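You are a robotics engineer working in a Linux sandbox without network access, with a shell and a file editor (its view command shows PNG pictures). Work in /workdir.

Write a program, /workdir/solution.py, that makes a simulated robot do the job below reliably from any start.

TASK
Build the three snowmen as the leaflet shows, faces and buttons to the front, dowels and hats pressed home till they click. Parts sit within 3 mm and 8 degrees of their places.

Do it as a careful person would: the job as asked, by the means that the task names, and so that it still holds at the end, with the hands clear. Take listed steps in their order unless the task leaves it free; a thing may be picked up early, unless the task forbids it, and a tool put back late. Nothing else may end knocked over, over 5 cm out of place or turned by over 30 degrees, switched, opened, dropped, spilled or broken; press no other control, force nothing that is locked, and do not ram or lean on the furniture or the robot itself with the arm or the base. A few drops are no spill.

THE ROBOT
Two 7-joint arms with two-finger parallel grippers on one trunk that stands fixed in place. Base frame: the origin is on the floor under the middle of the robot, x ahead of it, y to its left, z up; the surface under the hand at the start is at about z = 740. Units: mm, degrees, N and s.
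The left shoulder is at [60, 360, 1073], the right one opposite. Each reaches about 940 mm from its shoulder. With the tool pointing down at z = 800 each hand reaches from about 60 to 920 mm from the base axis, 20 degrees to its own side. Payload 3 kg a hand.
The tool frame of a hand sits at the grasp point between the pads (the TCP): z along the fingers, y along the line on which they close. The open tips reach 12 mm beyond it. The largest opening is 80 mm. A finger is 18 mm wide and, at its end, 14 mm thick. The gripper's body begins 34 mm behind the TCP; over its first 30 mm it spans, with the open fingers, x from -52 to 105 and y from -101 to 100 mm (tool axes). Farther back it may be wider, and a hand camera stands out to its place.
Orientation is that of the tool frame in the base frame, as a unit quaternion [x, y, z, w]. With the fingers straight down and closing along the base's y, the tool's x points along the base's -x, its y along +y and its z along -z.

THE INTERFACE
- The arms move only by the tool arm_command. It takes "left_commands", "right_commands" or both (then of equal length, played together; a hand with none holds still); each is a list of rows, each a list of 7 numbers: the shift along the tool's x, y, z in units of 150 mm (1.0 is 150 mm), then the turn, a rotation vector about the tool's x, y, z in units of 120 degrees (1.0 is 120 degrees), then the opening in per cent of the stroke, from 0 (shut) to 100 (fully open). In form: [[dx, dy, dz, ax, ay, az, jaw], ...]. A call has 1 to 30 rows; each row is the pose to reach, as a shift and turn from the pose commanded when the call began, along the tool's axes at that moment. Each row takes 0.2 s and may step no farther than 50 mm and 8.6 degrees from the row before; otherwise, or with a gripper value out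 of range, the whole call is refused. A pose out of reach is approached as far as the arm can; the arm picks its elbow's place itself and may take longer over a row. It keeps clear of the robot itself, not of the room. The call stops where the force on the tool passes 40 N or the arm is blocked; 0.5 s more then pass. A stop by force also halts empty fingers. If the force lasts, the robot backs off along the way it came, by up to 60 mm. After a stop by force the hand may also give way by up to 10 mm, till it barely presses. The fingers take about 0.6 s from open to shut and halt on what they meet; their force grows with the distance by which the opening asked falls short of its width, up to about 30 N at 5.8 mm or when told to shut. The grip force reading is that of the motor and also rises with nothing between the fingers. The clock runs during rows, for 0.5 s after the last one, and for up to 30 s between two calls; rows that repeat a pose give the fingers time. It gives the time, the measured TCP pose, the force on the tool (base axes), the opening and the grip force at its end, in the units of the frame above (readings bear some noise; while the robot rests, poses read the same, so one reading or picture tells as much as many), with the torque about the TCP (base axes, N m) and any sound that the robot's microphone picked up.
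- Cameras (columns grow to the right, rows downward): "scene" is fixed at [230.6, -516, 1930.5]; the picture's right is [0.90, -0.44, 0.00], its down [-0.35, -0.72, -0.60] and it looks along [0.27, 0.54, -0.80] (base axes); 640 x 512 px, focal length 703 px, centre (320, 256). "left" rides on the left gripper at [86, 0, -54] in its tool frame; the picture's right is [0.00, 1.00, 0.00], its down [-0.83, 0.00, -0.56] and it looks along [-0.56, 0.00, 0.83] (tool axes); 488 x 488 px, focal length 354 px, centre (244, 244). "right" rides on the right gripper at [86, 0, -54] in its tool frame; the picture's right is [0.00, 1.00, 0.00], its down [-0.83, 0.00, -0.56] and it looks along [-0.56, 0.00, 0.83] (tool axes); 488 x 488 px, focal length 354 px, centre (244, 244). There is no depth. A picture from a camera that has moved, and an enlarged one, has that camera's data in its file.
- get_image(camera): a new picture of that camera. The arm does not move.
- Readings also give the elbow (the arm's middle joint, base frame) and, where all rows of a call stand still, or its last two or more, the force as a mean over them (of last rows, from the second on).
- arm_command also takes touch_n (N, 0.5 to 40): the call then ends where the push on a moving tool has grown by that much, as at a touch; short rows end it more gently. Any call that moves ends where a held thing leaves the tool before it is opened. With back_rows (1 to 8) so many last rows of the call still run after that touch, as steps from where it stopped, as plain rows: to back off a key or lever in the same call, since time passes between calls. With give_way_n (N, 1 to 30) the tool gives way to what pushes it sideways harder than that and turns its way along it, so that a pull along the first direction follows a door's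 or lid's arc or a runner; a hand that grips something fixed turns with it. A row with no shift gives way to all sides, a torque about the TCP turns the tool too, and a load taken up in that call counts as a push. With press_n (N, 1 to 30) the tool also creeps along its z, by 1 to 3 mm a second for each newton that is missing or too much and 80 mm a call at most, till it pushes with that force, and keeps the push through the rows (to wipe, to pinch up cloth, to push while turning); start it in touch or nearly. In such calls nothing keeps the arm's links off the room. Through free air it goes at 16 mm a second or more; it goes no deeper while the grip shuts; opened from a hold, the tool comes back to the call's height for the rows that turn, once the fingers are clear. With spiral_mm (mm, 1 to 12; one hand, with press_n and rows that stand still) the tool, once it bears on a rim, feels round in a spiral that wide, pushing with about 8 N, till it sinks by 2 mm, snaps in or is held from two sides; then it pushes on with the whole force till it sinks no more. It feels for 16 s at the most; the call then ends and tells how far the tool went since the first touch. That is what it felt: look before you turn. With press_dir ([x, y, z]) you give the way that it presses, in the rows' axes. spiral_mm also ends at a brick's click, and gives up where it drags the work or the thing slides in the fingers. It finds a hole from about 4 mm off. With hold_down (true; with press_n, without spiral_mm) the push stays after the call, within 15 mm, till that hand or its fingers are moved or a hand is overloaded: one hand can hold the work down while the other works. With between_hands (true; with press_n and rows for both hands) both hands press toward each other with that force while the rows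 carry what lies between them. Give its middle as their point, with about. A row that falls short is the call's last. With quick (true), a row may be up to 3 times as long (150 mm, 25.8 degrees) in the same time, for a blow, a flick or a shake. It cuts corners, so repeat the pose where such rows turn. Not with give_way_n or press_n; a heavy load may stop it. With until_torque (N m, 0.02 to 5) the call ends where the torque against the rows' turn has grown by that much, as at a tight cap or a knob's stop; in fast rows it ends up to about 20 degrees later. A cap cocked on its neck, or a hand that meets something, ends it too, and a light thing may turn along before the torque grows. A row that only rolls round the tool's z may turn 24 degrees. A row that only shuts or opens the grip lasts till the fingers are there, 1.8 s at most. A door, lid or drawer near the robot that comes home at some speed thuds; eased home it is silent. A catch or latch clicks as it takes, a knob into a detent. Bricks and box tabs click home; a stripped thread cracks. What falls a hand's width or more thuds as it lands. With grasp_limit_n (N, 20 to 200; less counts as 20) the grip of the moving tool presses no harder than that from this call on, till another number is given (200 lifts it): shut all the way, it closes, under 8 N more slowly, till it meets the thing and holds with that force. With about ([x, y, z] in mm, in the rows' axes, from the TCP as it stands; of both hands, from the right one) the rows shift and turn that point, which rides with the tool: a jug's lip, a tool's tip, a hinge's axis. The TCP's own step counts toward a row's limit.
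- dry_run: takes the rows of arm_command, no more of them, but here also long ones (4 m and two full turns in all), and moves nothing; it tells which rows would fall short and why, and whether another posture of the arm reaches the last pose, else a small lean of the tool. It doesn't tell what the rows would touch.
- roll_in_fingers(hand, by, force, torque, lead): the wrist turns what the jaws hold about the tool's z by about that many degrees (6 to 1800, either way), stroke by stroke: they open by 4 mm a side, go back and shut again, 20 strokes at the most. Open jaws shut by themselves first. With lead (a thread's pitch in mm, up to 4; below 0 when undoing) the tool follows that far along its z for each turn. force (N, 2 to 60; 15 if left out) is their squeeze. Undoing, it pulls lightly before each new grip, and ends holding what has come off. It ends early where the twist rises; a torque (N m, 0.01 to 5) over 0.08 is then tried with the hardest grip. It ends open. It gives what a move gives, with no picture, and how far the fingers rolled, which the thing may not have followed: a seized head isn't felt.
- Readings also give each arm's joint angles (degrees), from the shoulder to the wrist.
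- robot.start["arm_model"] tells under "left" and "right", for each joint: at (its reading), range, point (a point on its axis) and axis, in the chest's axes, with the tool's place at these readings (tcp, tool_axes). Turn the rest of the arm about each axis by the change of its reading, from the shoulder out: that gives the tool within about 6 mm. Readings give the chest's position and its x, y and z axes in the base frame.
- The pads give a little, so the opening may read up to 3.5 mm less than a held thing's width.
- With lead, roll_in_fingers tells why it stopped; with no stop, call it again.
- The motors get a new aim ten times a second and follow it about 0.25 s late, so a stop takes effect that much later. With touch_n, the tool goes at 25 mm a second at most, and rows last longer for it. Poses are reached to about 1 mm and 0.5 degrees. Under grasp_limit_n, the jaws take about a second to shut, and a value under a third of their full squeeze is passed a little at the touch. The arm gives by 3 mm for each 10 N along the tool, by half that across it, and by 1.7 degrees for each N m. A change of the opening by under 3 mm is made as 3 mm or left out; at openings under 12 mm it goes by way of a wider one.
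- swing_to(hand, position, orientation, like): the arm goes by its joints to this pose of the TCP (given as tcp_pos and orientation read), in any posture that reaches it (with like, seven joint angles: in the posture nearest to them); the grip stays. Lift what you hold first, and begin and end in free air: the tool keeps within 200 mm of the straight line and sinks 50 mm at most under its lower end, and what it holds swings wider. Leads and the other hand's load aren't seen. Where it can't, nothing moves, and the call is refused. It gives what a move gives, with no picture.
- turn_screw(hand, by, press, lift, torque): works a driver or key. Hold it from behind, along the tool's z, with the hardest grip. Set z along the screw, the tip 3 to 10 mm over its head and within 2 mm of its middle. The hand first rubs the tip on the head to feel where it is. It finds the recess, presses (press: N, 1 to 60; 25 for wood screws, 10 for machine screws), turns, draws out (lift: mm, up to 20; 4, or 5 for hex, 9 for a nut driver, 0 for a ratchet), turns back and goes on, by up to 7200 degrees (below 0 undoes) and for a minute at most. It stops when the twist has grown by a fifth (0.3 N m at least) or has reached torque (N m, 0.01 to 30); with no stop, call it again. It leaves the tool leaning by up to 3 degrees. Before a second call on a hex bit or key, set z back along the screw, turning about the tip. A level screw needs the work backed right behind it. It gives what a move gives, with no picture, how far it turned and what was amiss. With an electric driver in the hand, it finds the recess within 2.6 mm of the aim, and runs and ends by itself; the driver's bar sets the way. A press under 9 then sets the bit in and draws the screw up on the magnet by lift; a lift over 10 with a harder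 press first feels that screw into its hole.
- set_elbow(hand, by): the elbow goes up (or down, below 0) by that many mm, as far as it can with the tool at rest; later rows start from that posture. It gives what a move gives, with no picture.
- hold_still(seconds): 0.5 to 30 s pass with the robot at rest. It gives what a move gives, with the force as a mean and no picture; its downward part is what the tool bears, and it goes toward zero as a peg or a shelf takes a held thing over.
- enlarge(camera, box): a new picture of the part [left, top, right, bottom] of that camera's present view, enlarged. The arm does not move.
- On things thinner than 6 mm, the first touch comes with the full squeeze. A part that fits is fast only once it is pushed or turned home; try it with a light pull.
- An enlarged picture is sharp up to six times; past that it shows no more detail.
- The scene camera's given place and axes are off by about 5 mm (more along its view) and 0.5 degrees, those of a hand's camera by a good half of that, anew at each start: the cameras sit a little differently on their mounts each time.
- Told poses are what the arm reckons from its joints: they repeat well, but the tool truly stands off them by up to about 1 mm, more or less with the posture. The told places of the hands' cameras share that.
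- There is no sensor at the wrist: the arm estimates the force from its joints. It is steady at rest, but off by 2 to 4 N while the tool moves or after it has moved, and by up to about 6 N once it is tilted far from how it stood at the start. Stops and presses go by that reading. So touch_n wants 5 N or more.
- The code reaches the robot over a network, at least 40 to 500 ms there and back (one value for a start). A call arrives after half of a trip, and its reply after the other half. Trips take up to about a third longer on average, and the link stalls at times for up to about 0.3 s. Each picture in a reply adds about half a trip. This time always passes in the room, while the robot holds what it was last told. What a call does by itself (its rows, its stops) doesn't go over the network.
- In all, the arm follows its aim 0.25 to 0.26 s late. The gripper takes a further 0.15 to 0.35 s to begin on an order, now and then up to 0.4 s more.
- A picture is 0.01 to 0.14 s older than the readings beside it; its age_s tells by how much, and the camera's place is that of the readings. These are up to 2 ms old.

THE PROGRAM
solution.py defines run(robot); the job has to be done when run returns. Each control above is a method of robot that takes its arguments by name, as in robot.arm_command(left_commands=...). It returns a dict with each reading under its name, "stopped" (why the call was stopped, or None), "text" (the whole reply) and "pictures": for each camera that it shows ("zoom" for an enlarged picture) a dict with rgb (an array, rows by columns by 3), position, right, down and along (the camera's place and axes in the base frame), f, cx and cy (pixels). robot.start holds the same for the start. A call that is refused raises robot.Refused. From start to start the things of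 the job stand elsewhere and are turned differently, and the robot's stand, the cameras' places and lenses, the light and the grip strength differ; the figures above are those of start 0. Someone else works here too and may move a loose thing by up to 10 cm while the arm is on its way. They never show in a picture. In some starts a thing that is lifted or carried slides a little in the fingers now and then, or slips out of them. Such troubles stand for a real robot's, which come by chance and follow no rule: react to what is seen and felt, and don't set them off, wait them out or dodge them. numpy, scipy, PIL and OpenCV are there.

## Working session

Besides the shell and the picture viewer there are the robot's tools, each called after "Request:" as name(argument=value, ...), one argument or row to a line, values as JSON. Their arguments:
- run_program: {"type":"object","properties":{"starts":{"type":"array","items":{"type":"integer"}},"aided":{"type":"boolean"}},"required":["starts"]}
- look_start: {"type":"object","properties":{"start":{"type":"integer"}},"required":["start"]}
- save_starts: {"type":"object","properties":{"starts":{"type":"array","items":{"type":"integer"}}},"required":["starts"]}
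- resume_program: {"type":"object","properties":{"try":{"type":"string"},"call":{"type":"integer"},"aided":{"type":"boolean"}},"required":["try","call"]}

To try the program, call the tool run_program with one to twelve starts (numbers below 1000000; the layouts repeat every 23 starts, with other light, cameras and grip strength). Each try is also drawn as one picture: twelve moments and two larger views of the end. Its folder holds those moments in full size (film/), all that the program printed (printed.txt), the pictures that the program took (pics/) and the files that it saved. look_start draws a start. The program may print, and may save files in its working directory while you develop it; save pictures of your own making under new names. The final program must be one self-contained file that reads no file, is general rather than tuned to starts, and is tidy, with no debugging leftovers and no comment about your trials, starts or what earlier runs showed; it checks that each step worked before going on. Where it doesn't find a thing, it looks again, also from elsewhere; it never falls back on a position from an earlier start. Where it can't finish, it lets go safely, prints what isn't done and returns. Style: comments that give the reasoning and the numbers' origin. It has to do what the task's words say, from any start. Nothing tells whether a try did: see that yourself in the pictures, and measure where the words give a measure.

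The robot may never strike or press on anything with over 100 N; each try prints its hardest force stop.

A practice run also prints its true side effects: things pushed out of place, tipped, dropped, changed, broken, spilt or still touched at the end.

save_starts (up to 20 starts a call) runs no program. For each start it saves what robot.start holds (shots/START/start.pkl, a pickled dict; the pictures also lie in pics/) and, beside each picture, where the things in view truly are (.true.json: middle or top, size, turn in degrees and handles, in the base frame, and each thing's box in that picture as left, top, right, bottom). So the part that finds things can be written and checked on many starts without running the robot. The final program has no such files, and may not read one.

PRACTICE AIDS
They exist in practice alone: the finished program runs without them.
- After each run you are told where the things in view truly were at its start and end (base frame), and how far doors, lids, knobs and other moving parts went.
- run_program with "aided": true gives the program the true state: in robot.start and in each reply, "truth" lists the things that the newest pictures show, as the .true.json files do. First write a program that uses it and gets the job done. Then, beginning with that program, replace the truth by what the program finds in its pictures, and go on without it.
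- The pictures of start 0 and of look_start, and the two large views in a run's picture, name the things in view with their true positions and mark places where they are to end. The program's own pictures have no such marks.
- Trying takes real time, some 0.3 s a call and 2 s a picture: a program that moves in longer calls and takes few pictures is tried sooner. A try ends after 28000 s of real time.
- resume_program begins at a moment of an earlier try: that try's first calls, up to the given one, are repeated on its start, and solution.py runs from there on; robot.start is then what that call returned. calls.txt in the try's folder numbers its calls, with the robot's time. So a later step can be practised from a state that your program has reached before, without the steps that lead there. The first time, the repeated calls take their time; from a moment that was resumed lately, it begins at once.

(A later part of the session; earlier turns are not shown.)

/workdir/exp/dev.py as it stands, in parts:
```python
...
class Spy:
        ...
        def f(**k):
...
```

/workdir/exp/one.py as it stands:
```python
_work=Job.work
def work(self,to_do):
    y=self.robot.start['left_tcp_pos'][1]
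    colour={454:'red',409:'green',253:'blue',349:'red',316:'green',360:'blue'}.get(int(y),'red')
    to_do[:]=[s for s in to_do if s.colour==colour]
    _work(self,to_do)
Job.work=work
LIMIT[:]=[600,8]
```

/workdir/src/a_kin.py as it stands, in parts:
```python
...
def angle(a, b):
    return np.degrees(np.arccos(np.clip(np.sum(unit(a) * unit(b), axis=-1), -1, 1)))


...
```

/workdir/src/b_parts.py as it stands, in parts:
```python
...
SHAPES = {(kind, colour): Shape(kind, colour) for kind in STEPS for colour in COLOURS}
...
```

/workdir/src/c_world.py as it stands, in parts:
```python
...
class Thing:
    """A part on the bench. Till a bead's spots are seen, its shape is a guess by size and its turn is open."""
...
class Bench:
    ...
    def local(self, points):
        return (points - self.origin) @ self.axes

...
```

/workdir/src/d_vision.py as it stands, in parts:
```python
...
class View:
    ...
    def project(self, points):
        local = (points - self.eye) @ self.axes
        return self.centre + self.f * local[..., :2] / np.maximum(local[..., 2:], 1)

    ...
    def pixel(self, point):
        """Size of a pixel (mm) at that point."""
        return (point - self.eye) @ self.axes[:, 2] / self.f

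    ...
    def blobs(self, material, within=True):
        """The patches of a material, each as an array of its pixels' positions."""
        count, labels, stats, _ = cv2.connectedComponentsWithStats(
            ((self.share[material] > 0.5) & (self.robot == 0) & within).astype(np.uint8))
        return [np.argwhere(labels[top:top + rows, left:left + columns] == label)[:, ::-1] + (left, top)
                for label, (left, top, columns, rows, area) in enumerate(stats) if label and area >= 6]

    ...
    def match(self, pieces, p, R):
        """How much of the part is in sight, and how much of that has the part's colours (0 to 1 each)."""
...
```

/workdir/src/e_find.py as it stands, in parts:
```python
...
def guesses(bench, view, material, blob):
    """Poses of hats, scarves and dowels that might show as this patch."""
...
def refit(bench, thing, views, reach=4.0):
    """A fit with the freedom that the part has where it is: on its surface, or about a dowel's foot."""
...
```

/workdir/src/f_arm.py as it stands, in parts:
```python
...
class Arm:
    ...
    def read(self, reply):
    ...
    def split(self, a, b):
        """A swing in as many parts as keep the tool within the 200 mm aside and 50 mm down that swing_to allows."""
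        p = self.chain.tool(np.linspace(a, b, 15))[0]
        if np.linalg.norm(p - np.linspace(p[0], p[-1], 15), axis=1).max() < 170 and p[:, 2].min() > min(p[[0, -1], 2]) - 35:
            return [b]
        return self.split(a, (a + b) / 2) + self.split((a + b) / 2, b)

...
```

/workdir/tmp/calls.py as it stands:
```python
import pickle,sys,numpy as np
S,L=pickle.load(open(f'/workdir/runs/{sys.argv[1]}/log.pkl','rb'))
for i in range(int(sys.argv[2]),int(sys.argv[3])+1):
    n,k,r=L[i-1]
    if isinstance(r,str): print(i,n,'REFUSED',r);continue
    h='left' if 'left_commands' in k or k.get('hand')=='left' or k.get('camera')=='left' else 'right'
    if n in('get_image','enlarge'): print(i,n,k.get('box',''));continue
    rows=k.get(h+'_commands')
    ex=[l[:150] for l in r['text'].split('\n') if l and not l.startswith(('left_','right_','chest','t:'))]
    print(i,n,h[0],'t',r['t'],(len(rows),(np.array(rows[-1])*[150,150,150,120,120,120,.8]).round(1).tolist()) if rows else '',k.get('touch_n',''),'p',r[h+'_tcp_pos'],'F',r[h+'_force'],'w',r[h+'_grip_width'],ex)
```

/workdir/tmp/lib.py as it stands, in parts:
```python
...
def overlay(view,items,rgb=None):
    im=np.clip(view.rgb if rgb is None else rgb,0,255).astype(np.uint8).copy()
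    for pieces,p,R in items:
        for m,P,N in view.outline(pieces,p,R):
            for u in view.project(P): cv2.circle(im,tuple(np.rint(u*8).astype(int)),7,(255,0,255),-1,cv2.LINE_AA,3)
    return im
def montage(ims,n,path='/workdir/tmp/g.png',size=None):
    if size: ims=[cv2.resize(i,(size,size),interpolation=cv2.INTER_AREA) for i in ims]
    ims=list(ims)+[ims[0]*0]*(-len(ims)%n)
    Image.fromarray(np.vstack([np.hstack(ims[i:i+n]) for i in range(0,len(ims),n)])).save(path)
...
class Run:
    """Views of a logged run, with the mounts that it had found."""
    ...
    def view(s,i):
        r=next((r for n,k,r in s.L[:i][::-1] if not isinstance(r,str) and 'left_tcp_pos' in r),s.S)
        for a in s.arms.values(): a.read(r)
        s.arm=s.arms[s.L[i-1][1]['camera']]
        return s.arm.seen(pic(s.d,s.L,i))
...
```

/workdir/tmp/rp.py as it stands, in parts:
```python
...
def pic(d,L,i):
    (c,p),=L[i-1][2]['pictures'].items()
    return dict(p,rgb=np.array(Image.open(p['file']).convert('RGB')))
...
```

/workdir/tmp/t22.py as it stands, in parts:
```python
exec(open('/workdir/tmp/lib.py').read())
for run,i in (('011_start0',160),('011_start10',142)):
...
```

```bash
cd /workdir; cat > tmp/dv.sh <<'E'
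#!/bin/bash
# dv.sh run pattern-from [n]
awk -v p="$2" 'f||$0~p{f=1;print}' /workdir/runs/$1/dev.txt | grep -v "lift $\|approach cost\| enter $\|set_down $\|survey\|clicked False" | sed 's/arm_command stopped: stopped in//; s/the force on the tool change.\?//; s/  */ /g' | cut -c1-175 | head -${3:-60}
E
chmod +x tmp/dv.sh; tmp/dv.sh 012_start0 "red scarf"; echo; tmp/dv.sh 012_start2 "green scarf"
```

```text
[20-29] t42 calibrate [2.76, 1.2, 1.77, 0.38, -0.12, -0.05] [600.2 175.1 0. ] -0.26 white [180. 192. 191.]
[31-31] t45 examine red dowel [ 744.4 -144. 892. ] tilt 0.1 yaw 90.0 | T [745.0, -144.0, 830.0] 0 -90.0
[31-36] t58 grasp red dowel right on_its_seat cost 4 [98, 30, 0] hold [-0. 0. 3.1] w 7.4/8.0
[40-40] t62 gauge_hold hold [-3.1 -0. 4.7] axis [0.492, -0.0, -0.871] w 7.4 tool [120, 30, 0]
[42-42] t63 gauge_hold hold [-3.1 -0. 4.7] axis [0.494, 0.003, -0.87] w 7.4 tool [120, 30, 0]
[39-42] t63 sight_guide [600.3 261.1 770. ] [0.0, 0.0, 1.0]
 call 45 row 15 (right hand): ['heard: snap']
[45-47] t74 release red dowel [601.4 260.8 890.5] tilt 0.2 yaw 29.7 | T [600.0, 262.0, 832.0] 1 -68.0
[44-47] t74 settle clicked True
[47-50] t81 examine red ball [660.2 556.8 773.8] tilt 0.0 yaw -51.5 | T [660.0, 556.0, 774.0] 0 -52.0
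[50-56] t94 grasp red ball left on_its_seat cost 11 [156, 39, 9] hold [-0.2 0. 5. ] w 54.1/55.0
[60-60] t99 gauge_hold hold [1.2 0.3 5.2] axis [0.622, 0.152, -0.768] w 53.4 tool [117, 39, 9]
[59-60] t99 sight_guide [599.4 263.9 909.9] [-0.006, 0.017, 1.0]
[63-65] t115 release red ball [600.3 261.4 794.4] tilt 0.9 yaw -90.3 | T [601.0, 260.0, 794.0] 0 -87.0
[65-67] t117 inspect red ball [599.3 261.6 793.1] tilt 0.0 yaw -87.0 | T [601.0, 260.0, 794.0] 0 -87.0 high -1.4 None
[67-69] t119 examine green ball [526.2 444.7 770.1] tilt 0.0 yaw -105.0 | T [526.0, 444.0, 770.0] 0 -106.0
[69-72] t127 examine red belly [510.9 280.9 769.1] tilt 0.0 yaw 78.5 | T [511.0, 280.0, 769.0] 0 79.0
[72-78] t142 grasp red belly left on_its_seat cost 7 [39, 45, 0] hold [0.1 0. 2.7] w 43.5/45.0
[82-82] t149 gauge_hold hold [0.4 0.3 2.1] axis [0.708, 0.003, -0.706] w 43.5 tool [-130, 45, 0]
[81-82] t149 sight_guide [599.5 261.1 910. ] [-0.005, -0.001, 1.0]
[85-87] t161 release red belly [600.2 261.6 838.7] tilt 0.1 yaw -90.3 | T [600.0, 260.0, 839.0] 0 -90.0
[87-89] t164 inspect red belly [599.4 260.7 839. ] tilt 0.0 yaw -90.0 | T [600.0, 260.0, 839.0] 0 -90.0 high 0.0 None
[89-91] t166 examine red scarf [745.1 177.5 760. ] tilt 0.0 yaw 90.0 | T [745.0, 176.0, 760.0] 0 -90.0 removed
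[91-94] t173 grasp TROUBLE it is no longer where it was
[94-94] t173 examine red scarf [746.6 178.1 773.4] tilt 144.2 yaw 156.6 | T [745.0, 176.0, 760.0] 0 -90.0
[96-99] t184 examine red scarf [746.6 178.1 773.4] tilt 144.2 yaw 156.6 | T [745.0, 176.0, 760.0] 0 -90.0 removed
[99-105] t196 grasp red scarf left on_its_seat cost 11 [49, 42, 0] hold [-5.5 0. 8.6] w 30.6/36.0
[108-108] t199 gauge_hold hold [-5.4 -0.1 8.8] axis [0.664, 0.004, -0.748] w 29.9 tool [75, 42, 0]
[107-108] t199 sight_guide [599.9 261. 909.9] [-0.002, -0.003, 1.0]
[111-113] t209 release red scarf [599.9 261.1 861.9] tilt 0.4 yaw -15.4 | T [600.0, 260.0, 863.0] 0 -67.0
[113-116] t213 inspect red scarf [599.9 261.5 862.6] tilt 0.2 yaw -15.6 | T [600.0, 260.0, 863.0] 0 -67.0 high -0.4 None
[116-121] t223 examine red head [631.6 398.8 765. ] tilt 0.0 yaw 162.0 | T [634.0, 403.0, 765.0] 0 162.0
[121-126] t233 grasp red head left on_its_seat cost 4 [52, 0, 0] hold [0.1 0. 2.8] w 34.6/36.0
[130-130] t239 gauge_hold hold [0.2 0.3 2.8] axis [-0.004, 0.003, -1.0] w 34.6 tool [160, 0, 0]
[129-130] t239 sight_guide [599.7 261.8 909.9] [-0.004, 0.003, 1.0]
[133-135] t248 release red head [599.7 262.1 882. ] tilt 0.4 yaw -90.2 | T [595.0, 261.0, 883.0] 0 -96.0
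[135-137] t250 inspect red head [599.4 262. 883.4] tilt 0.0 yaw -96.0 | T [595.0, 261.0, 883.0] 0 -96.0 high 0.4 it sits 0.4 mm high and 6 degrees turned
[137-142] t261 grasp red head left on_its_seat cost 2 [-166, 0, 0] hold [-0.2 0. 2.9] w 34.6/36.0
[143-145] t265 release red head [599.6 261.8 883.6] tilt 0.0 yaw -90.2 | T [595.0, 261.0, 883.0] 0 -87.0
[145-147] t266 inspect red head [599.1 262.3 883.4] tilt 0.0 yaw -86.5 | T [595.0, 261.0, 883.0] 0 -87.0 high 0.4 None
[147-150] t271 examine red hat? [ 615.4 -183. 767.5] tilt 0.0 yaw 90.0 | T [615.0, -184.0, 762.0] 0 -90.0 removed
[150-155] t282 grasp red hat right on_its_seat cost 5 [-166, 12, 0] hold [0.2 0. 3.1] w 25.0/24.0
[159-159] t289 gauge_hold hold [0.8 0.1 3. ] axis [0.259, -0.01, -0.966] w 25.0 tool [15, 12, 0]
[158-159] t289 sight_guide [601. 259.6 909.9] [0.004, -0.012, 1.0]
 call 162 row 12 (right hand): ['heard: snap']
[162-164] t302 release red hat [601.5 259.9 917.1] tilt 0.7 yaw -75.2 | T [601.0, 260.0, 913.0] 0 92.0
[161-164] t302 settle clicked True

[15-24] t41 calibrate [-0.62, -0.59, -3.64, -0.17, -0.13, 0.05] [599. 174.7 0. ] 0.29 white [235. 231. 220.]
[26-28] t49 examine green dowel [ 744.3 -203.4 874. ] tilt 0.8 yaw 90.0 | T [745.0, -204.0, 822.0] 0 -90.0 removed
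[28-33] t62 grasp green dowel right on_its_seat cost 1 [120, 6, 0] hold [-0.3 0. 3.2] w 7.3/8.0
[37-37] t68 gauge_hold hold [-0.6 -1. 2.9] axis [0.078, -0.011, -0.997] w 7.3 tool [135, 6, 0]
[39-39] t70 gauge_hold hold [-0.6 -1. 2.9] axis [0.082, -0.001, -0.997] w 7.3 tool [135, 5, 0]
[36-39] t70 sight_guide [598.4 171.4 770. ] [0.0, 0.0, 1.0]
 call 42 row 14 (right hand): ['heard: snap']
[42-44] t81 release green dowel [599.3 171.8 875.8] tilt 0.3 yaw 45.2 | T [600.0, 172.0, 823.0] 1 -75.0
[41-44] t81 settle clicked True
[44-49] t90 examine green ball [490.9 549.4 770.4] tilt 0.0 yaw -79.0 | T [491.0, 550.0, 770.0] 0 -79.0
[49-55] t103 grasp green ball left on_its_seat cost 9 [141, 45, 0] hold [-3.4 0. 6.5] w 45.5/47.0
[58-58] t107 gauge_hold hold [-2.9 -0.3 6.4] axis [0.706, 0.002, -0.708] w 45.5 tool [130, 45, 0]
[57-58] t107 sight_guide [599.1 172.3 892. ] [0.005, 0.006, 1.0]
[61-63] t124 release green ball [599.3 171.7 790.7] tilt 0.5 yaw -89.7 | T [600.0, 172.0, 790.0] 0 -90.0
[63-65] t126 inspect green ball [598.1 171.9 792.1] tilt 0.0 yaw -90.0 | T [600.0, 172.0, 790.0] 0 -90.0 high 1.2 None
[65-67] t129 examine red head [779.6 432.9 765.2] tilt 0.0 yaw -44.0 | T [775.0, 429.0, 765.0] 0 -44.0
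[67-78] t151 examine green belly [775.2 535.6 766.4] tilt 0.0 yaw 32.5 | T [775.0, 536.0, 766.0] 0 34.0
[78-84] t166 grasp green belly left on_its_seat cost 11 [-48, 39, 0] hold [0.4 0. 5.6] w 37.0/38.0
[88-88] t172 gauge_hold hold [ 0.6 -0.5 5.1] axis [0.629, 0.0, -0.777] w 37.0 tool [-170, 39, 0]
[87-88] t172 sight_guide [597.7 172.7 892. ] [-0.005, 0.009, 1.0]
[91-93] t186 release green belly [598.6 172.3 828.9] tilt 0.6 yaw -89.7 | T [599.0, 173.0, 828.0] 0 -89.0
[93-95] t189 inspect green belly [597.7 172.7 829.1] tilt 0.0 yaw -89.0 | T [599.0, 173.0, 828.0] 0 -89.0 high 0.3 None
[95-97] t192 examine green scarf [743. 107.3 760. ] tilt 0.0 yaw 90.0 | T [745.0, 106.0, 760.0] 0 -90.0 removed
[97-102] t205 grasp green scarf left on_its_seat cost 9 [-101, 30, 0] hold [-5.2 0. 9.4] w 26.4/31.6
[105-105] t209 gauge_hold hold [-5.6 0.1 9.1] axis [0.465, 0.009, -0.885] w 26.4 tool [-135, 30, 0]
[104-105] t209 sight_guide [597. 173.8 892. ] [-0.01, 0.018, 1.0]
 call 108 row 4 (left hand): []
[109-111] t223 release green scarf [597.4 173.2 846.2] tilt 1.4 yaw 135.5 | T [597.0, 173.0, 850.0] 0 -133.0
[111-113] t225 inspect green scarf [597.4 173.3 849.2] tilt 1.1 yaw 135.4 | T [597.0, 173.0, 850.0] 0 -133.0 high -0.4 None
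[113-121] t242 examine red ball [752.7 327.8 773.9] tilt 0.0 yaw 128.0 | T [752.0, 328.0, 774.0] 0 127.0
[121-124] t248 examine blue belly [638.6 458.3 763.3] tilt 0.0 yaw -26.0 | T [639.0, 459.0, 764.0] 0 -26.0
[124-127] t252 examine green head [776. 591.2 762.9] tilt 0.0 yaw -90.0 | T [770.0, 592.0, 763.0] 0 -90.0
[127-133] t265 grasp green head left on_its_seat cost 3 [-170, 0, 0] hold [0. 0. 5.8] w 30.0/31.0
[136-136] t268 gauge_hold hold [ 3.7 -0.7 2.7] axis [0.002, 0.0, -1.0] w 30.0 tool [-170, 0, 0]
[135-136] t268 sight_guide [596.2 173.3 892. ] [-0.016, 0.014, 1.0]
 call 139 row 7 (left hand): []
[140-142] t282 release green head [597.6 173. 868.5] tilt 1.6 yaw -89.8 | T [595.0, 175.0, 868.0] 1 -92.0
[142-144] t284 inspect green head [596.4 174. 871.1] tilt 0.0 yaw -92.0 | T [595.0, 175.0, 868.0] 1 -92.0 high 3.7 it sits 3.7 mm high and 2 degrees turned
[144-149] t296 grasp green head left on_its_seat cost 1 [-162, 0, 0] hold [-0.2 0. 3.3] w 30.0/31.0
 call 150 row 2 (left hand): []
 call 151 row 2 (left hand): []
[151-153] t302 release green head [599.3 173. 869.5] tilt 0.2 yaw -90.7 | T [595.0, 173.0, 868.0] 0 -88.0
[153-155] t304 inspect green head [598.2 173.5 869.2] tilt 0.0 yaw -88.0 | T [595.0, 173.0, 868.0] 0 -88.0 high 1.7 None
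[155-158] t310 examine red hat? [ 595.2 -167.7 767.5] tilt 0.0 yaw 90.0 | T [597.0, -168.0, 762.0] 0 179.0 removed
[158-160] t314 examine blue hat? [596.6 -40.2 754.9] tilt 180.0 yaw 90.0 | T [612.0, -94.0, 759.0] 0 101.0 removed
[160-165] t327 grasp green hat right on_its_seat cost 3 [-121, 0, 0] hold [0.2 0. 6.2] w 21.4/21.8
[169-169] t332 gauge_hold hold [ 0.1 -0.9 5.7] axis [-0.011, 0.047, -0.999] w 21.4 tool [-60, 0, 0]
[168-169] t332 sight_guide [600.1 175. 891.9] [0.012, 0.027, 1.0]
 call 172 row 11 (right hand): ['heard: snap']
[172-174] t347 release green hat [601.9 175.7 898.8] tilt 1.2 yaw -149.8 | T [602.0, 175.0, 894.0] 2 -29.0
[171-174] t347 settle clicked True
```

```bash
cd /workdir && sed -i 's/awk -v p="$2" .f||$0~p{f=1;print}. \/workdir\/runs\/$1\/dev.txt | grep -v/grep -v survey \/workdir\/runs\/$1\/dev.txt | awk -v p="$2" '"'"'f||$0~p{f=1;print}'"'"' | grep -v/' tmp/dv.sh; tmp/dv.sh 012_start3 "examine blue scarf" 22; echo; tmp/dv.sh 012_start4 "grasp red ball" 50
```

```text
[83-83] t184 examine blue scarf [744.3 196.3 760. ] tilt 0.0 yaw 90.0 | T [745.0, 196.0, 760.0] 0 -90.0
[83-88] t198 grasp blue scarf left on_its_seat cost 5 [-101, 12, 0] hold [-0. 0. 8.4] w 22.4/28.0
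[91-91] t201 gauge_hold hold [ 0.1 -0. 8.7] axis [0.187, 0.005, -0.982] w 22.4 tool [-135, 12, 0]
[90-91] t201 sight_guide [598.5 37.8 875. ] [-0.007, 0.0, 1.0]
 call 94 row 3 (left hand): []
 call 95 row 4 (left hand): []
[95-97] t216 release blue scarf [598.8 37.4 871.4] tilt 0.4 yaw 135.4 | T [600.0, 36.0, 837.0] 0 -121.0
[97-99] t218 inspect blue scarf [598.6 37. 837. ] tilt 0.4 yaw 135.2 | T [600.0, 36.0, 837.0] 0 -121.0 high -0.2 None
[99-101] t221 examine blue head [536.6 340.8 761.1] tilt 0.0 yaw -108.0 | T [532.0, 343.0, 761.0] 0 -109.0
[101-106] t234 grasp blue head left on_its_seat cost 4 [-178, 0, 0] hold [-0.4 0. 5.5] w 26.1/27.0
[109-109] t238 gauge_hold hold [ 3.8 -0.6 1.5] axis [-0.0, 0.002, -1.0] w 26.1 tool [-160, 0, 0]
[108-109] t238 sight_guide [599.5 35.3 875. ] [-0.0, -0.021, 1.0]
 call 111 row 28 (left hand): []
[114-114] t249 gauge_hold hold [ 3.7 -0.5 1.4] axis [-0.0, 0.002, -1.0] w 26.1 tool [-160, 0, 0]
[113-114] t249 sight_guide [599.1 34.2 874.9] [-0.003, -0.03, 1.0]
 call 117 row 6 (left hand): []
[118-120] t264 release blue head [601. 33.5 855. ] tilt 1.6 yaw -89.7 | T [597.0, 36.0, 854.0] 2 -86.0
[120-122] t266 inspect blue head~ [599. 36.1 856.7] tilt 0.0 yaw -86.0 | T [597.0, 36.0, 854.0] 2 -86.0 high 3.5 it sits 3.5 mm high and 180 degrees turned
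[122-124] t268 examine blue head [596.4 38.4 857.1] tilt 0.0 yaw -86.5 | T [597.0, 36.0, 854.0] 2 -86.0
[124-126] t272 grasp TROUBLE it is no longer where it was
[126-128] t276 inspect blue head~ [600. 36.3 855.8] tilt 0.0 yaw -86.0 | T [597.0, 36.0, 854.0] 2 -86.0 high 2.6 it sits 2.6 mm high and 180 degrees turned
[128-130] t278 examine blue head [596.4 38.2 856.3] tilt 0.0 yaw -86.5 | T [597.0, 36.0, 854.0] 2 -86.0

[57-62] t108 grasp red ball left on_the_table cost 2 [120, 0, 0] hold [0.5 0. 2.5] w 53.5/55.0
 call 64 swing_to stopped: stopped (left hand): the held thing left the tool; the comma []
[63-64] t111 approach TROUBLE stopped (left hand): the held thing left the tool; the commanded pose is now the measured one
[63-64] t111 set_down TROUBLE stopped (left hand): the held thing left the tool; the commanded pose is now the measured one
[65-67] t115 release red ball?~ [721.1 468. 884.9] tilt 1.1 yaw 78.4 | T [736.0, 489.0, 774.0] 0 84.0
[67-70] t119 inspect red ball [649.6 210.7 794.5] tilt 180.0 yaw -91.2 | T [736.0, 489.0, 774.0] 0 84.0 high 0.0 it sits 0.0 mm high and 180 degrees turned
[70-73] t127 grasp TROUBLE it is no longer where it was
[73-75] t130 inspect red ball [649.6 210.7 794.5] tilt 0.0 yaw -90.5 | T [736.0, 489.0, 774.0] 0 84.0 high 0.0 None
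[75-77] t132 examine red belly [614.3 437.9 769.2] tilt 0.0 yaw -17.0 | T [615.0, 438.0, 769.0] 0 -17.0
[77-82] t143 grasp red belly left on_its_seat cost 7 [-167, 45, 0] hold [0.1 0. 5.9] w 44.2/45.0
[86-86] t147 gauge_hold hold [ 0.4 -0.2 5.7] axis [0.706, 0.004, -0.708] w 43.6 tool [120, 45, 1]
[85-86] t147 sight_guide [650.5 210. 910. ] [0.003, -0.0, 1.0]
[89-91] t158 release red belly [650.2 209.9 837.5] tilt 0.1 yaw -90.2 | T [651.0, 211.0, 789.0] 0 -102.0
[91-93] t161 inspect red belly~ [650.3 210. 839. ] tilt 0.0 yaw 90.0 | T [651.0, 211.0, 789.0] 0 -102.0 high 0.0 it is not on its snowman
[93-95] t162 inspect red belly~ [649.6 210.7 839. ] tilt 0.0 yaw 90.0 | T [651.0, 211.0, 789.0] 0 -102.0 high 0.0 it is not on its snowman
[95-99] t170 examine green ball [538.4 502.3 770. ] tilt 0.0 yaw 136.0 | T [539.0, 503.0, 770.0] 0 137.0
[128-133] t224 examine green belly [825.9 512. 766. ] tilt 0.0 yaw 160.0 | T [826.0, 513.0, 766.0] 0 160.0
[133-136] t229 examine blue ball [882.2 348.5 757.5] tilt 0.0 yaw -74.5 | T [884.0, 348.0, 758.0] 0 -75.0
[136-142] t238 examine red head [776.5 342.2 764.9] tilt 0.0 yaw 105.5 | T [782.0, 344.0, 765.0] 0 105.0
[142-152] t254 examine red ball?~ [735.2 489.1 773. ] tilt 0.0 yaw 90.0 | T [736.0, 489.0, 774.0] 0 84.0
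[152-157] t266 examine green head [686.8 352.5 763. ] tilt 0.0 yaw 61.5 | T [693.0, 350.0, 763.0] 0 62.0
[157-160] t273 examine blue belly [709.3 420.7 763.3] tilt 0.0 yaw -52.5 | T [710.0, 421.0, 764.0] 0 -52.0
[160-162] t278 examine blue head [581.7 361. 761.1] tilt 0.0 yaw -168.5 | T [581.0, 367.0, 761.0] 0 -168.0
[162-167] t290 grasp red ball left on_the_table cost 3 [70, 0, 0] hold [-0.2 0. 3.5] w 52.8/55.0
[171-171] t295 gauge_hold hold [1.8 0.1 8.9] axis [-0.0, -0.003, -1.0] w 52.5 tool [10, 0, 0]
 call 172 row 2 (left hand): []
[172-174] t301 release red ball?~ [469.1 183.9 764.5] tilt 0.2 yaw 29.8 | T [468.0, 183.0, 765.0] 0 25.0
[207-220] t384 examine red ball?~ [467.6 183.2 764.6] tilt 0.0 yaw 90.0 | T [468.0, 183.0, 765.0] 0 25.0
[220-226] t397 grasp red ball left on_the_table cost 3 [20, 0, 0] hold [-0.4 0. 2.9] w 54.1/55.0
[229-229] t401 gauge_hold hold [ 0.1 -0.2 2.9] axis [0.004, 0.001, -1.0] w 54.1 tool [5, 0, 0]
 call 230 row 2 (left hand): []
[230-232] t408 release red ball?~ [411. 105.2 764.5] tilt 0.0 yaw 75.0 | T [411.0, 105.0, 765.0] 0 10.0
[263-275] t480 examine red ball?~ [410.6 104.4 764.4] tilt 0.0 yaw 90.0 | T [411.0, 105.0, 765.0] 0 10.0
[275-280] t492 grasp red ball left on_the_table cost 4 [80, -12, 0] hold [-0.1 0. 2.7] w 53.5/55.0
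[283-283] t495 gauge_hold hold [0.3 0. 2.8] axis [-0.207, -0.004, -0.978] w 53.5 tool [80, -12, 0]
[284-286] t501 release red ball?~ [429.3 104.6 764.5] tilt 0.2 yaw 90.0 | T [430.0, 104.0, 765.0] 0 9.0
[319-332] t577 examine red ball?~ [429.3 104.2 764.7] tilt 0.0 yaw 90.0 | T [430.0, 104.0, 765.0] 0 9.0
[332-337] t590 grasp red ball left on_the_table cost 3 [120, 0, 0] hold [-0.2 0. 2.9] w 53.5/55.0
[340-340] t592 gauge_hold hold [0.4 0. 3.2] axis [-0.004, -0.002, -1.0] w 53.5 tool [120, 0, 0]
 call 341 row 2 (left hand): []
[341-343] t598 release red ball?~ [431. 103. 764.5] tilt 0.2 yaw 90.0 | T [432.0, 102.0, 765.0] 0 9.0
```

```bash
cd /workdir && tmp/dv.sh 012_start9 "release green scarf" 42; echo; tmp/dv.sh 012_start18 "examine blue scarf" 24
```

```text
[123-125] t229 release green scarf [648.4 122.6 847.2] tilt 1.4 yaw 150.2 | T [646.0, 121.0, 850.0] 1 -121.0
[125-127] t231 inspect green scarf [647.6 121.6 849.1] tilt 1.3 yaw 150.0 | T [646.0, 121.0, 850.0] 1 -121.0 high -0.6 None
[127-137] t244 examine blue belly [782.2 407.2 763.2] tilt 0.0 yaw 86.0 | T [783.0, 407.0, 764.0] 0 85.0
[137-150] t263 examine blue belly?~ [796.8 610.3 753.3] tilt 0.0 yaw 90.0 | T [783.0, 407.0, 764.0] 0 85.0
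[150-153] t266 examine blue head [565.5 496.8 761.1] tilt 0.0 yaw -52.0 | T [563.0, 494.0, 761.0] 0 -53.0
[153-157] t272 examine green head?~ [ 652.7 -218.4 761.6] tilt 0.0 yaw 90.0 | T [792.0, 612.0, 754.0] 0 -127.0 removed
[157-161] t277 examine blue head?~ [ 892.7 -168.9 752.5] tilt 0.0 yaw 90.0 | T [563.0, 494.0, 761.0] 0 -53.0 removed
 call 170 row 1 (left hand): []
[163-172] t296 grasp TROUBLE the hand met something
[172-174] t299 inspect green head~ [650. 121.4 867.4] tilt 0.0 yaw 90.0 | T [792.0, 612.0, 754.0] 0 -127.0 high 0.0 it is not on its snowman
[174-186] t314 examine blue belly?~ [796.3 609.8 753.5] tilt 0.0 yaw 90.0 | T [783.0, 407.0, 764.0] 0 85.0
[186-193] t328 grasp blue belly left on_the_table cost 8 [-90, -12, 0] hold [-0.1 0. 5.5] w 30.0/32.0
[197-197] t334 gauge_hold hold [-0. -1. 5.6] axis [-0.208, -0.003, -0.978] w 30.0 tool [-90, -12, 0]
[198-200] t340 release blue belly?~ [489.2 364.6 754.3] tilt 0.2 yaw 90.1 | T [783.0, 407.0, 764.0] 0 85.0
[200-206] t351 examine green head [488.5 364. 755. ] tilt 0.0 yaw -129.5 | T [484.0, 368.0, 754.0] 0 -130.0
[206-211] t364 grasp green head left on_its_seat cost 6 [120, 0, 0] hold [0.1 0. 3.1] w 30.0/31.0
[214-214] t367 gauge_hold hold [ 5.8 -0.4 -1.8] axis [-0.001, -0.002, -1.0] w 30.0 tool [159, 0, 0]
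[213-214] t367 sight_guide [644.8 119.6 891.9] [-0.038, -0.01, 0.999]
 call 216 row 21 (left hand): []
[219-219] t376 gauge_hold hold [-5.5 -0.4 8.6] axis [-0.001, -0.002, -1.0] w 29.7 tool [160, 0, 0]
[218-219] t376 sight_guide [646.3 120. 892. ] [-0.026, -0.007, 1.0]
 call 222 row 3 (left hand): []
[223-225] t387 release green head [646.4 119.9 862. ] tilt 1.7 yaw -90.0 | T [502.0, 236.0, 755.0] 41 -60.0
[225-227] t389 inspect green head~ [646.9 120.2 867.4] tilt 0.0 yaw 90.0 | T [500.0, 234.0, 754.0] 41 -69.0 high 0.0 it is not on its snowman
[227-229] t390 inspect green head~ [650. 121.4 867.4] tilt 0.0 yaw 90.0 | T [499.0, 233.0, 754.0] 41 -71.0 high 0.0 it is not on its snowman
[231-242] t410 examine blue belly?~ [503.5 233.4 755.5] tilt 40.4 yaw 93.9 | T [783.0, 407.0, 764.0] 0 85.0
[242-247] t423 grasp blue belly left on_the_table cost 6 [170, -12, 0] hold [-3.9 0. 6.7] w 30.4/32.0
[251-251] t428 gauge_hold hold [-4. -0.9 6.5] axis [0.549, 0.011, -0.836] w 30.4 tool [-175, 28, 2]
 call 252 row 2 (left hand): []
[252-254] t434 release blue belly?~ [389.7 43.4 754.3] tilt 0.3 yaw 105.0 | T [783.0, 407.0, 764.0] 0 85.0
[254-257] t438 examine green head [385. 43.2 753.8] tilt 0.0 yaw -51.5 | T [384.0, 41.0, 754.0] 0 -52.0
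[257-260] t443 grasp TROUBLE it is no longer where it was
[260-262] t447 inspect green head~ [650. 121.4 867.4] tilt 0.0 yaw 90.0 | T [384.0, 41.0, 754.0] 0 -52.0 high 0.0 it is not on its snowman
[262-264] t451 examine green head [389.9 45.4 754. ] tilt 0.0 yaw -52.0 | T [384.0, 41.0, 754.0] 0 -52.0
[264-269] t463 grasp green head left on_its_seat cost 5 [-152, 0, 0] hold [-0.4 0. 2.9] w 30.0/31.0
[273-273] t467 gauge_hold TROUBLE it is not to be seen in the fingers
[272-273] t467 sight_guide TROUBLE it is not to be seen in the fingers
[270-273] t467 enter TROUBLE it is not to be seen in the fingers
[277-277] t473 gauge_hold hold [-0.1 -0.3 2.8] axis [-0.001, -0.002, -1.0] w 30.0 tool [-160, 0, 0]
 call 278 row 2 (left hand): []
[278-280] t480 release green head [389.9 45. 753.8] tilt 0.3 yaw -60.2 | T [384.0, 42.0, 754.0] 0 -60.0
[280-282] t483 examine green head [390.4 45.7 754. ] tilt 0.0 yaw -58.5 | T [384.0, 42.0, 754.0] 0 -60.0

[125-128] t236 examine blue scarf [745.2 246.3 760. ] tilt 0.0 yaw 90.0 | T [745.0, 246.0, 760.0] 0 -90.0 removed
 call 133 row 1 (left hand): the held thing left the tool; []
[128-135] t250 grasp TROUBLE the fingers did not close on it
[135-137] t252 examine blue scarf [745. 245.7 760. ] tilt 0.0 yaw 90.0 | T [745.0, 246.0, 760.0] 0 -87.0 removed
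 call 142 row 1 (left hand): the held thing left the tool; []
[137-144] t266 grasp TROUBLE the fingers did not close on it
[144-146] t267 examine blue scarf [745. 246. 760.] tilt 0.0 yaw 90.0 | T [745.0, 245.0, 760.0] 0 -82.0 removed
 call 151 row 1 (left hand): the held thing left the tool; []
[146-153] t282 grasp TROUBLE the fingers did not close on it
[153-155] t283 examine blue scarf [744.5 244.9 760. ] tilt 0.0 yaw 90.0 | T [745.0, 246.0, 760.0] 0 -80.0 removed
[155-160] t296 grasp blue scarf left on_its_seat cost 5 [-104, 12, 0] hold [-0. 0. 8.5] w 22.1/28.0
[163-163] t298 gauge_hold hold [-1.9 0.1 9.4] axis [0.212, -0.023, -0.977] w 22.1 tool [-135, 12, 0]
[162-163] t298 sight_guide [599.2 89.3 875. ] [-0.006, 0.014, 1.0]
 call 166 row 3 (left hand): []
 call 167 row 4 (left hand): []
[167-169] t311 release blue scarf [600. 89.7 873. ] tilt 0.8 yaw 135.0 | T [599.0, 87.0, 872.0] 21 -104.0
[169-171] t313 inspect blue scarf [599.5 88.7 837.2] tilt 0.9 yaw 134.8 | T [599.0, 87.0, 872.0] 21 -104.0 high 0.0 it is not on its snowman
[171-173] t314 inspect blue scarf [600. 87.6 837.2] tilt 0.0 yaw -90.1 | T [599.0, 87.0, 872.0] 21 -104.0 high 0.0 it is not on its snowman
[177-179] t323 examine blue scarf [582.3 118.9 784. ] tilt 92.9 yaw 121.3 | T [599.0, 87.0, 872.0] 21 -104.0 removed
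```

```bash
cd /workdir && cat > tmp/pv.py <<'E'
# pv.py run:call[:crop x,y,half] ... -> montage of raw pictures
exec(open('/workdir/tmp/lib.py').read())
ims=[];runs={}
for a in sys.argv[2:]:
    w=a.split(':');r=runs.setdefault(w[0],None) or Run(w[0]);runs[w[0]]=r;i=int(w[1])
    im=pic(r.d,r.L,i)['rgb']
    if len(w)>2: x,y,h=map(int,w[2].split(','));im=im[max(y-h,0):y+h,max(x-h,0):x+h]
    im=cv2.resize(im,(400,400),interpolation=cv2.INTER_CUBIC);cv2.putText(im,f'{w[0][-4:]}:{i}',(4,14),0,.5,(255,255,0));ims.append(im)
montage(ims,int(sys.argv[1]))
E
python3 tmp/pv.py 3 012_start0:94 012_start3:109 012_start3:122 012_start4:70 012_start9:214 012_start9:273 012_start18:163 012_start18:132 012_start3:126
```

```text
Traceback (most recent call last):
  File "/workdir/tmp/pv.py", line 6, in <module>
    im=pic(r.d,r.L,i)['rgb']
       ~~~^^^^^^^^^^^
  File "<string>", line 15, in pic
ValueError: not enough values to unpack (expected 1, got 0)
```

View /workdir/tmp/g.png

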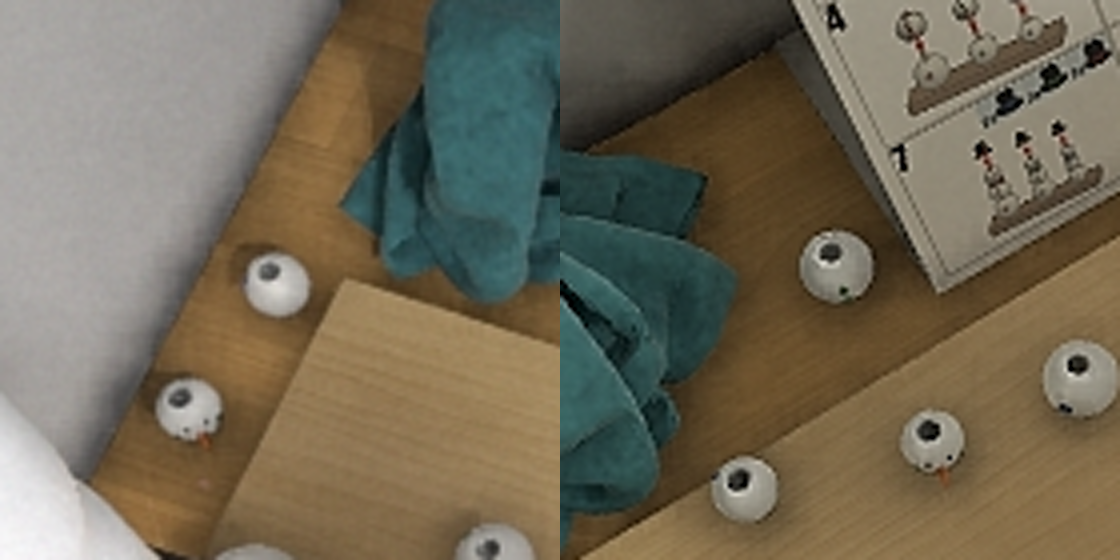

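```bash
cd /workdir && sed -i "s/i=int(w\[1\])$/i=int(w[1])\n    while r.L[i-1][0] not in('get_image','enlarge'): i-=1/" tmp/pv.py && python3 tmp/pv.py 3 012_start0:94 012_start3:109 012_start3:122 012_start4:70 012_start9:214 012_start9:273 012_start18:163 012_start18:132 012_start3:126
```

```text
(no output)
```

View /workdir/tmp/g.png

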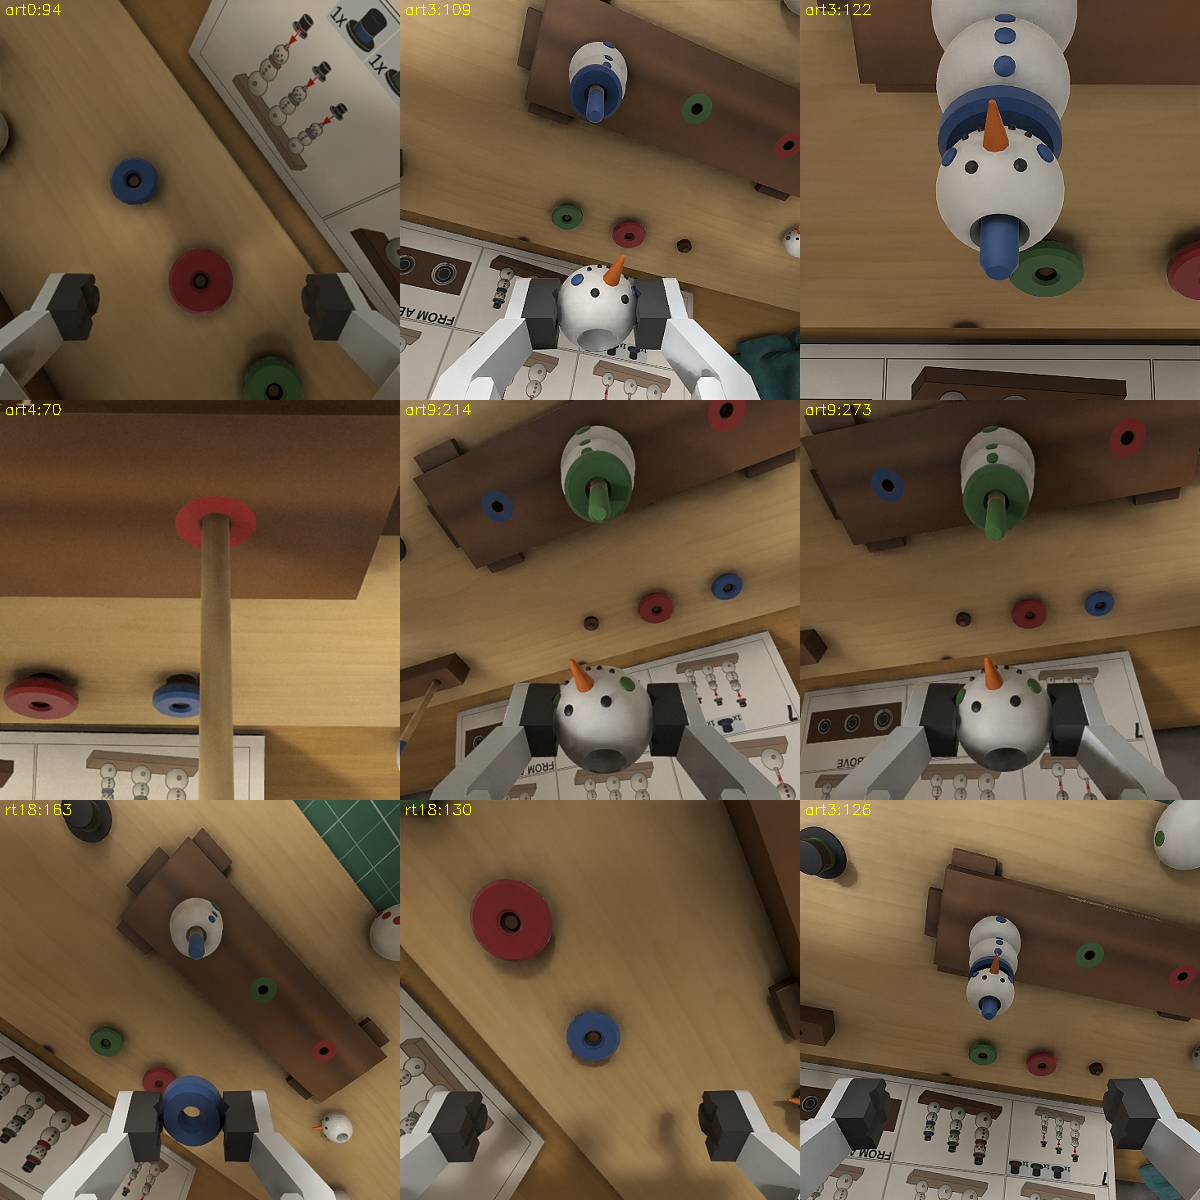

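```bash
cd /workdir
python3 tmp/calls.py 012_start18 131 135 | cut -c1-150;  python3 tmp/calls.py 012_start18 158 167 | cut -c1-150; python3 tmp/calls.py 012_start9 166 172 | cut -c1-150; cat > tmp/t21.py <<'E'
exec(open('/workdir/tmp/lib.py').read())
r=Run('012_start9');x=r.L[169][2];R=Rotation.from_quat(x['left_orientation']).as_matrix();print(R.round(2),x['left_joint angles'],r.bench.local(np.array(x['left_tcp_pos'])))
r=Run('012_start0');v=r.view(94);b=r.bench;sh=SHAPES['scarf','red'];th=Thing(sh,np.array([745.1,177.5,760]),np.eye(3));th.pixel=.4
print(v.match(sh.pieces,th.p,th.R),refit(b,th,[v]),v.pixel(th.p))
for blob in v.blobs('red'):
    if len(blob)>500:
        for g in guesses(b,v,'red',blob):
            t=Thing(*g);f=refit(b,t,[v],5);print(t.shape.name,t.p,angle(t.R[:,2],Z),f.p,f.support,v.match(t.shape.pieces,f.p,f.R))
u=v.project(th.p).astype(int)
montage([np.dstack([v.share['red'],v.share['black'],v.share['wood']])[u[1]-60:u[1]+60,u[0]-60:u[0]+60].__mul__(255).astype(np.uint8),overlay(v,[(sh.pieces,th.p,th.R)])[u[1]-60:u[1]+60,u[0]-60:u[0]+60]],2,size=360)
E
python3 tmp/t21.py
```

```text
131 arm_command l t 243.6 (2, [-0.4, -0.3, -0.1, -0.0, 0.0, -0.0, 40.0])  p [745.7, 247.2, 823.4] F [-1.7, 2.3, 0.3] w 40.1 ["left joints allow a turn
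132 arm_command l t 246.5 (2, [-11.4, 0.0, 53.8, 0.0, 0.0, 0.0, 40.0]) 8 p [745.5, 247.5, 768.2] F [-1.9, 1.8, -0.1] w 40.1 ["left joints allow a turn
133 arm_command l t 247.8 (1, [0.0, 0.0, 0.0, 0.0, 0.0, 0.0, 21.0])  p [745.5, 247.3, 768.2] F [-2.0, 1.8, -0.4] w 18.2 ["left joints allow a turn abo
134 arm_command l t 248.8 (1, [0.0, 0.0, 0.0, 0.0, 0.0, 0.0, 40.0])  p [745.5, 247.3, 768.2] F [-1.9, 1.9, -0.1] w 39.8 ["left joints allow a turn abo
135 arm_command l t 250.4 (3, [11.3, -0.4, -54.0, -0.0, 0.0, 0.1, 80.0])  p [745.8, 247.2, 823.3] F [-1.9, 2.0, 0.3] w 79.7 ["left joints allow a turn
158 arm_command l t 290.8 (2, [-0.1, -0.2, -0.0, -0.0, 0.0, 0.0, 40.0])  p [745.3, 247.5, 823.2] F [-2.4, 2.2, -0.3] w 39.6 ["left joints allow a turn
159 arm_command l t 293.6 (2, [-11.4, 0.0, 53.8, 0.0, 0.0, 0.0, 40.0]) 8 p [744.5, 247.1, 767.9] F [-0.2, 1.1, -0.2] w 39.6 ["left joints allow a turn
160 arm_command l t 295.5 (1, [0.0, 0.0, 0.0, 0.0, 0.0, 0.0, 21.0])  p [745.1, 247.1, 768.3] F [0.6, 0.9, -0.3] w 22.1 ["left joints allow a turn abou
161 arm_command l t 296.6 (2, [11.4, -0.0, -53.8, 0.0, 0.0, 0.0, 21.0])  p [744.8, 247.0, 822.9] F [-2.2, 0.7, 0.3] w 22.1 ["left joints allow a turn 
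162 swing_to l t 298.2   p [633.6, 121.1, 936.3] F [0.3, 1.6, 0.8] w 22.1 []
163 get_image 
164 arm_command l t 299.4 (2, [45.6, 2.7, 9.7, 2.1, 0.6, 0.5, 21.0])  p [598.4, 90.9, 935.6] F [-2.2, 1.4, 0.6] w 22.1 ["left joints allow a turn abou
165 arm_command l t 305.4 (27, [-11.4, 1.2, 52.5, 0.0, 0.0, 0.0, 21.0]) 7 p [599.7, 90.0, 884.2] F [-1.1, 0.6, 3.4] w 22.1 ["left joints allow a turn 
166 arm_command l t 306.6 (8, [-7.9, 0.9, 36.4, 0.0, -0.0, -0.0, 21.0]) 8 p [600.1, 89.5, 883.9] F [0.4, 0.9, 0.3] w 21.8 ["left joints allow a turn a
167 arm_command l t 307.9 (9, [-8.3, 2.0, 42.3, -0.4, 0.4, 0.2, 21.0]) 16 p [599.9, 90.0, 882.6] F [-1.1, 1.5, 0.7] w 21.8 ["left joints allow a turn 
166 swing_to l t 289.6   p [798.4, 546.4, 900.3] F [-1.4, 0.5, 2.1] w 79.9 []
167 swing_to l t 290.9   p [796.7, 608.3, 814.7] F [-0.8, -2.9, 2.8] w 79.9 []
168 get_image 
169 arm_command l t 292.6 (2, [0.1, -0.0, -0.0, -0.0, 0.0, 0.0, 44.0])  p [796.3, 608.6, 814.5] F [-0.6, -4.1, 1.8] w 43.9 ["left joints allow a turn 
170 arm_command l t 293.6 (2, [11.4, 0.0, 53.8, 0.0, 0.0, 0.0, 44.0]) 8 p [796.9, 608.4, 813.9] F [0.0, -1.6, 0.9] w 43.9 ["left joints allow a turn a
171 arm_command l t 294.4 (1, [0.0, 0.0, 0.0, 0.0, 0.0, 0.0, 44.0])  p [796.8, 608.3, 813.8] F [-0.3, -2.1, 1.8] w 43.9 ["left joints allow a turn abo
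172 arm_command l t 295.9 (2, [-0.6, 0.4, -0.2, 0.1, 0.5, 0.2, 80.0])  p [796.6, 607.7, 813.7] F [-1.1, -5.1, 0.8] w 79.9 ["left joints allow a turn a
[[-0.17 -0.99  0.04]
 [-0.96  0.17  0.21]
 [-0.22  0.   -0.98]] [-11.0, 58.4, -8.5, 68.2, -5.5, 48.5, 68.5] [147.66 483.27 813.9 ]
(np.float64(1.0), np.float64(0.910093367099762)) Fit(p=array([745.93, 176.16, 760.04]), R=array([[ 1., -0.,  0.],
       [ 0.,  1.,  0.],
       [-0., -0.,  1.]]), support=np.float32(1.0), swell=np.float64(0.20750143824574005)) 0.46989770712713136
red scarf [745.64 175.81 760.  ] 0.0 [745.93 176.16 760.04] 1.0 (np.float64(1.0), np.float64(0.950953245162964))
red scarf [746.78 177.39 773.99] 90.0 [747.06 178.92 773.61] 0.453125 (np.float64(1.0), np.float64(0.8917245864868165))
red dowel [745.64 175.81 760.  ] 90.0 [747.34 177.82 759.97] 0.1660128 (np.float64(1.0), np.float64(0.8554850220680237))
red dowel [745.64 175.81 760.  ] 90.0 [749.68 172.12 760.08] 0.14461392 (np.float64(1.0), np.float64(0.9503500461578368))
```

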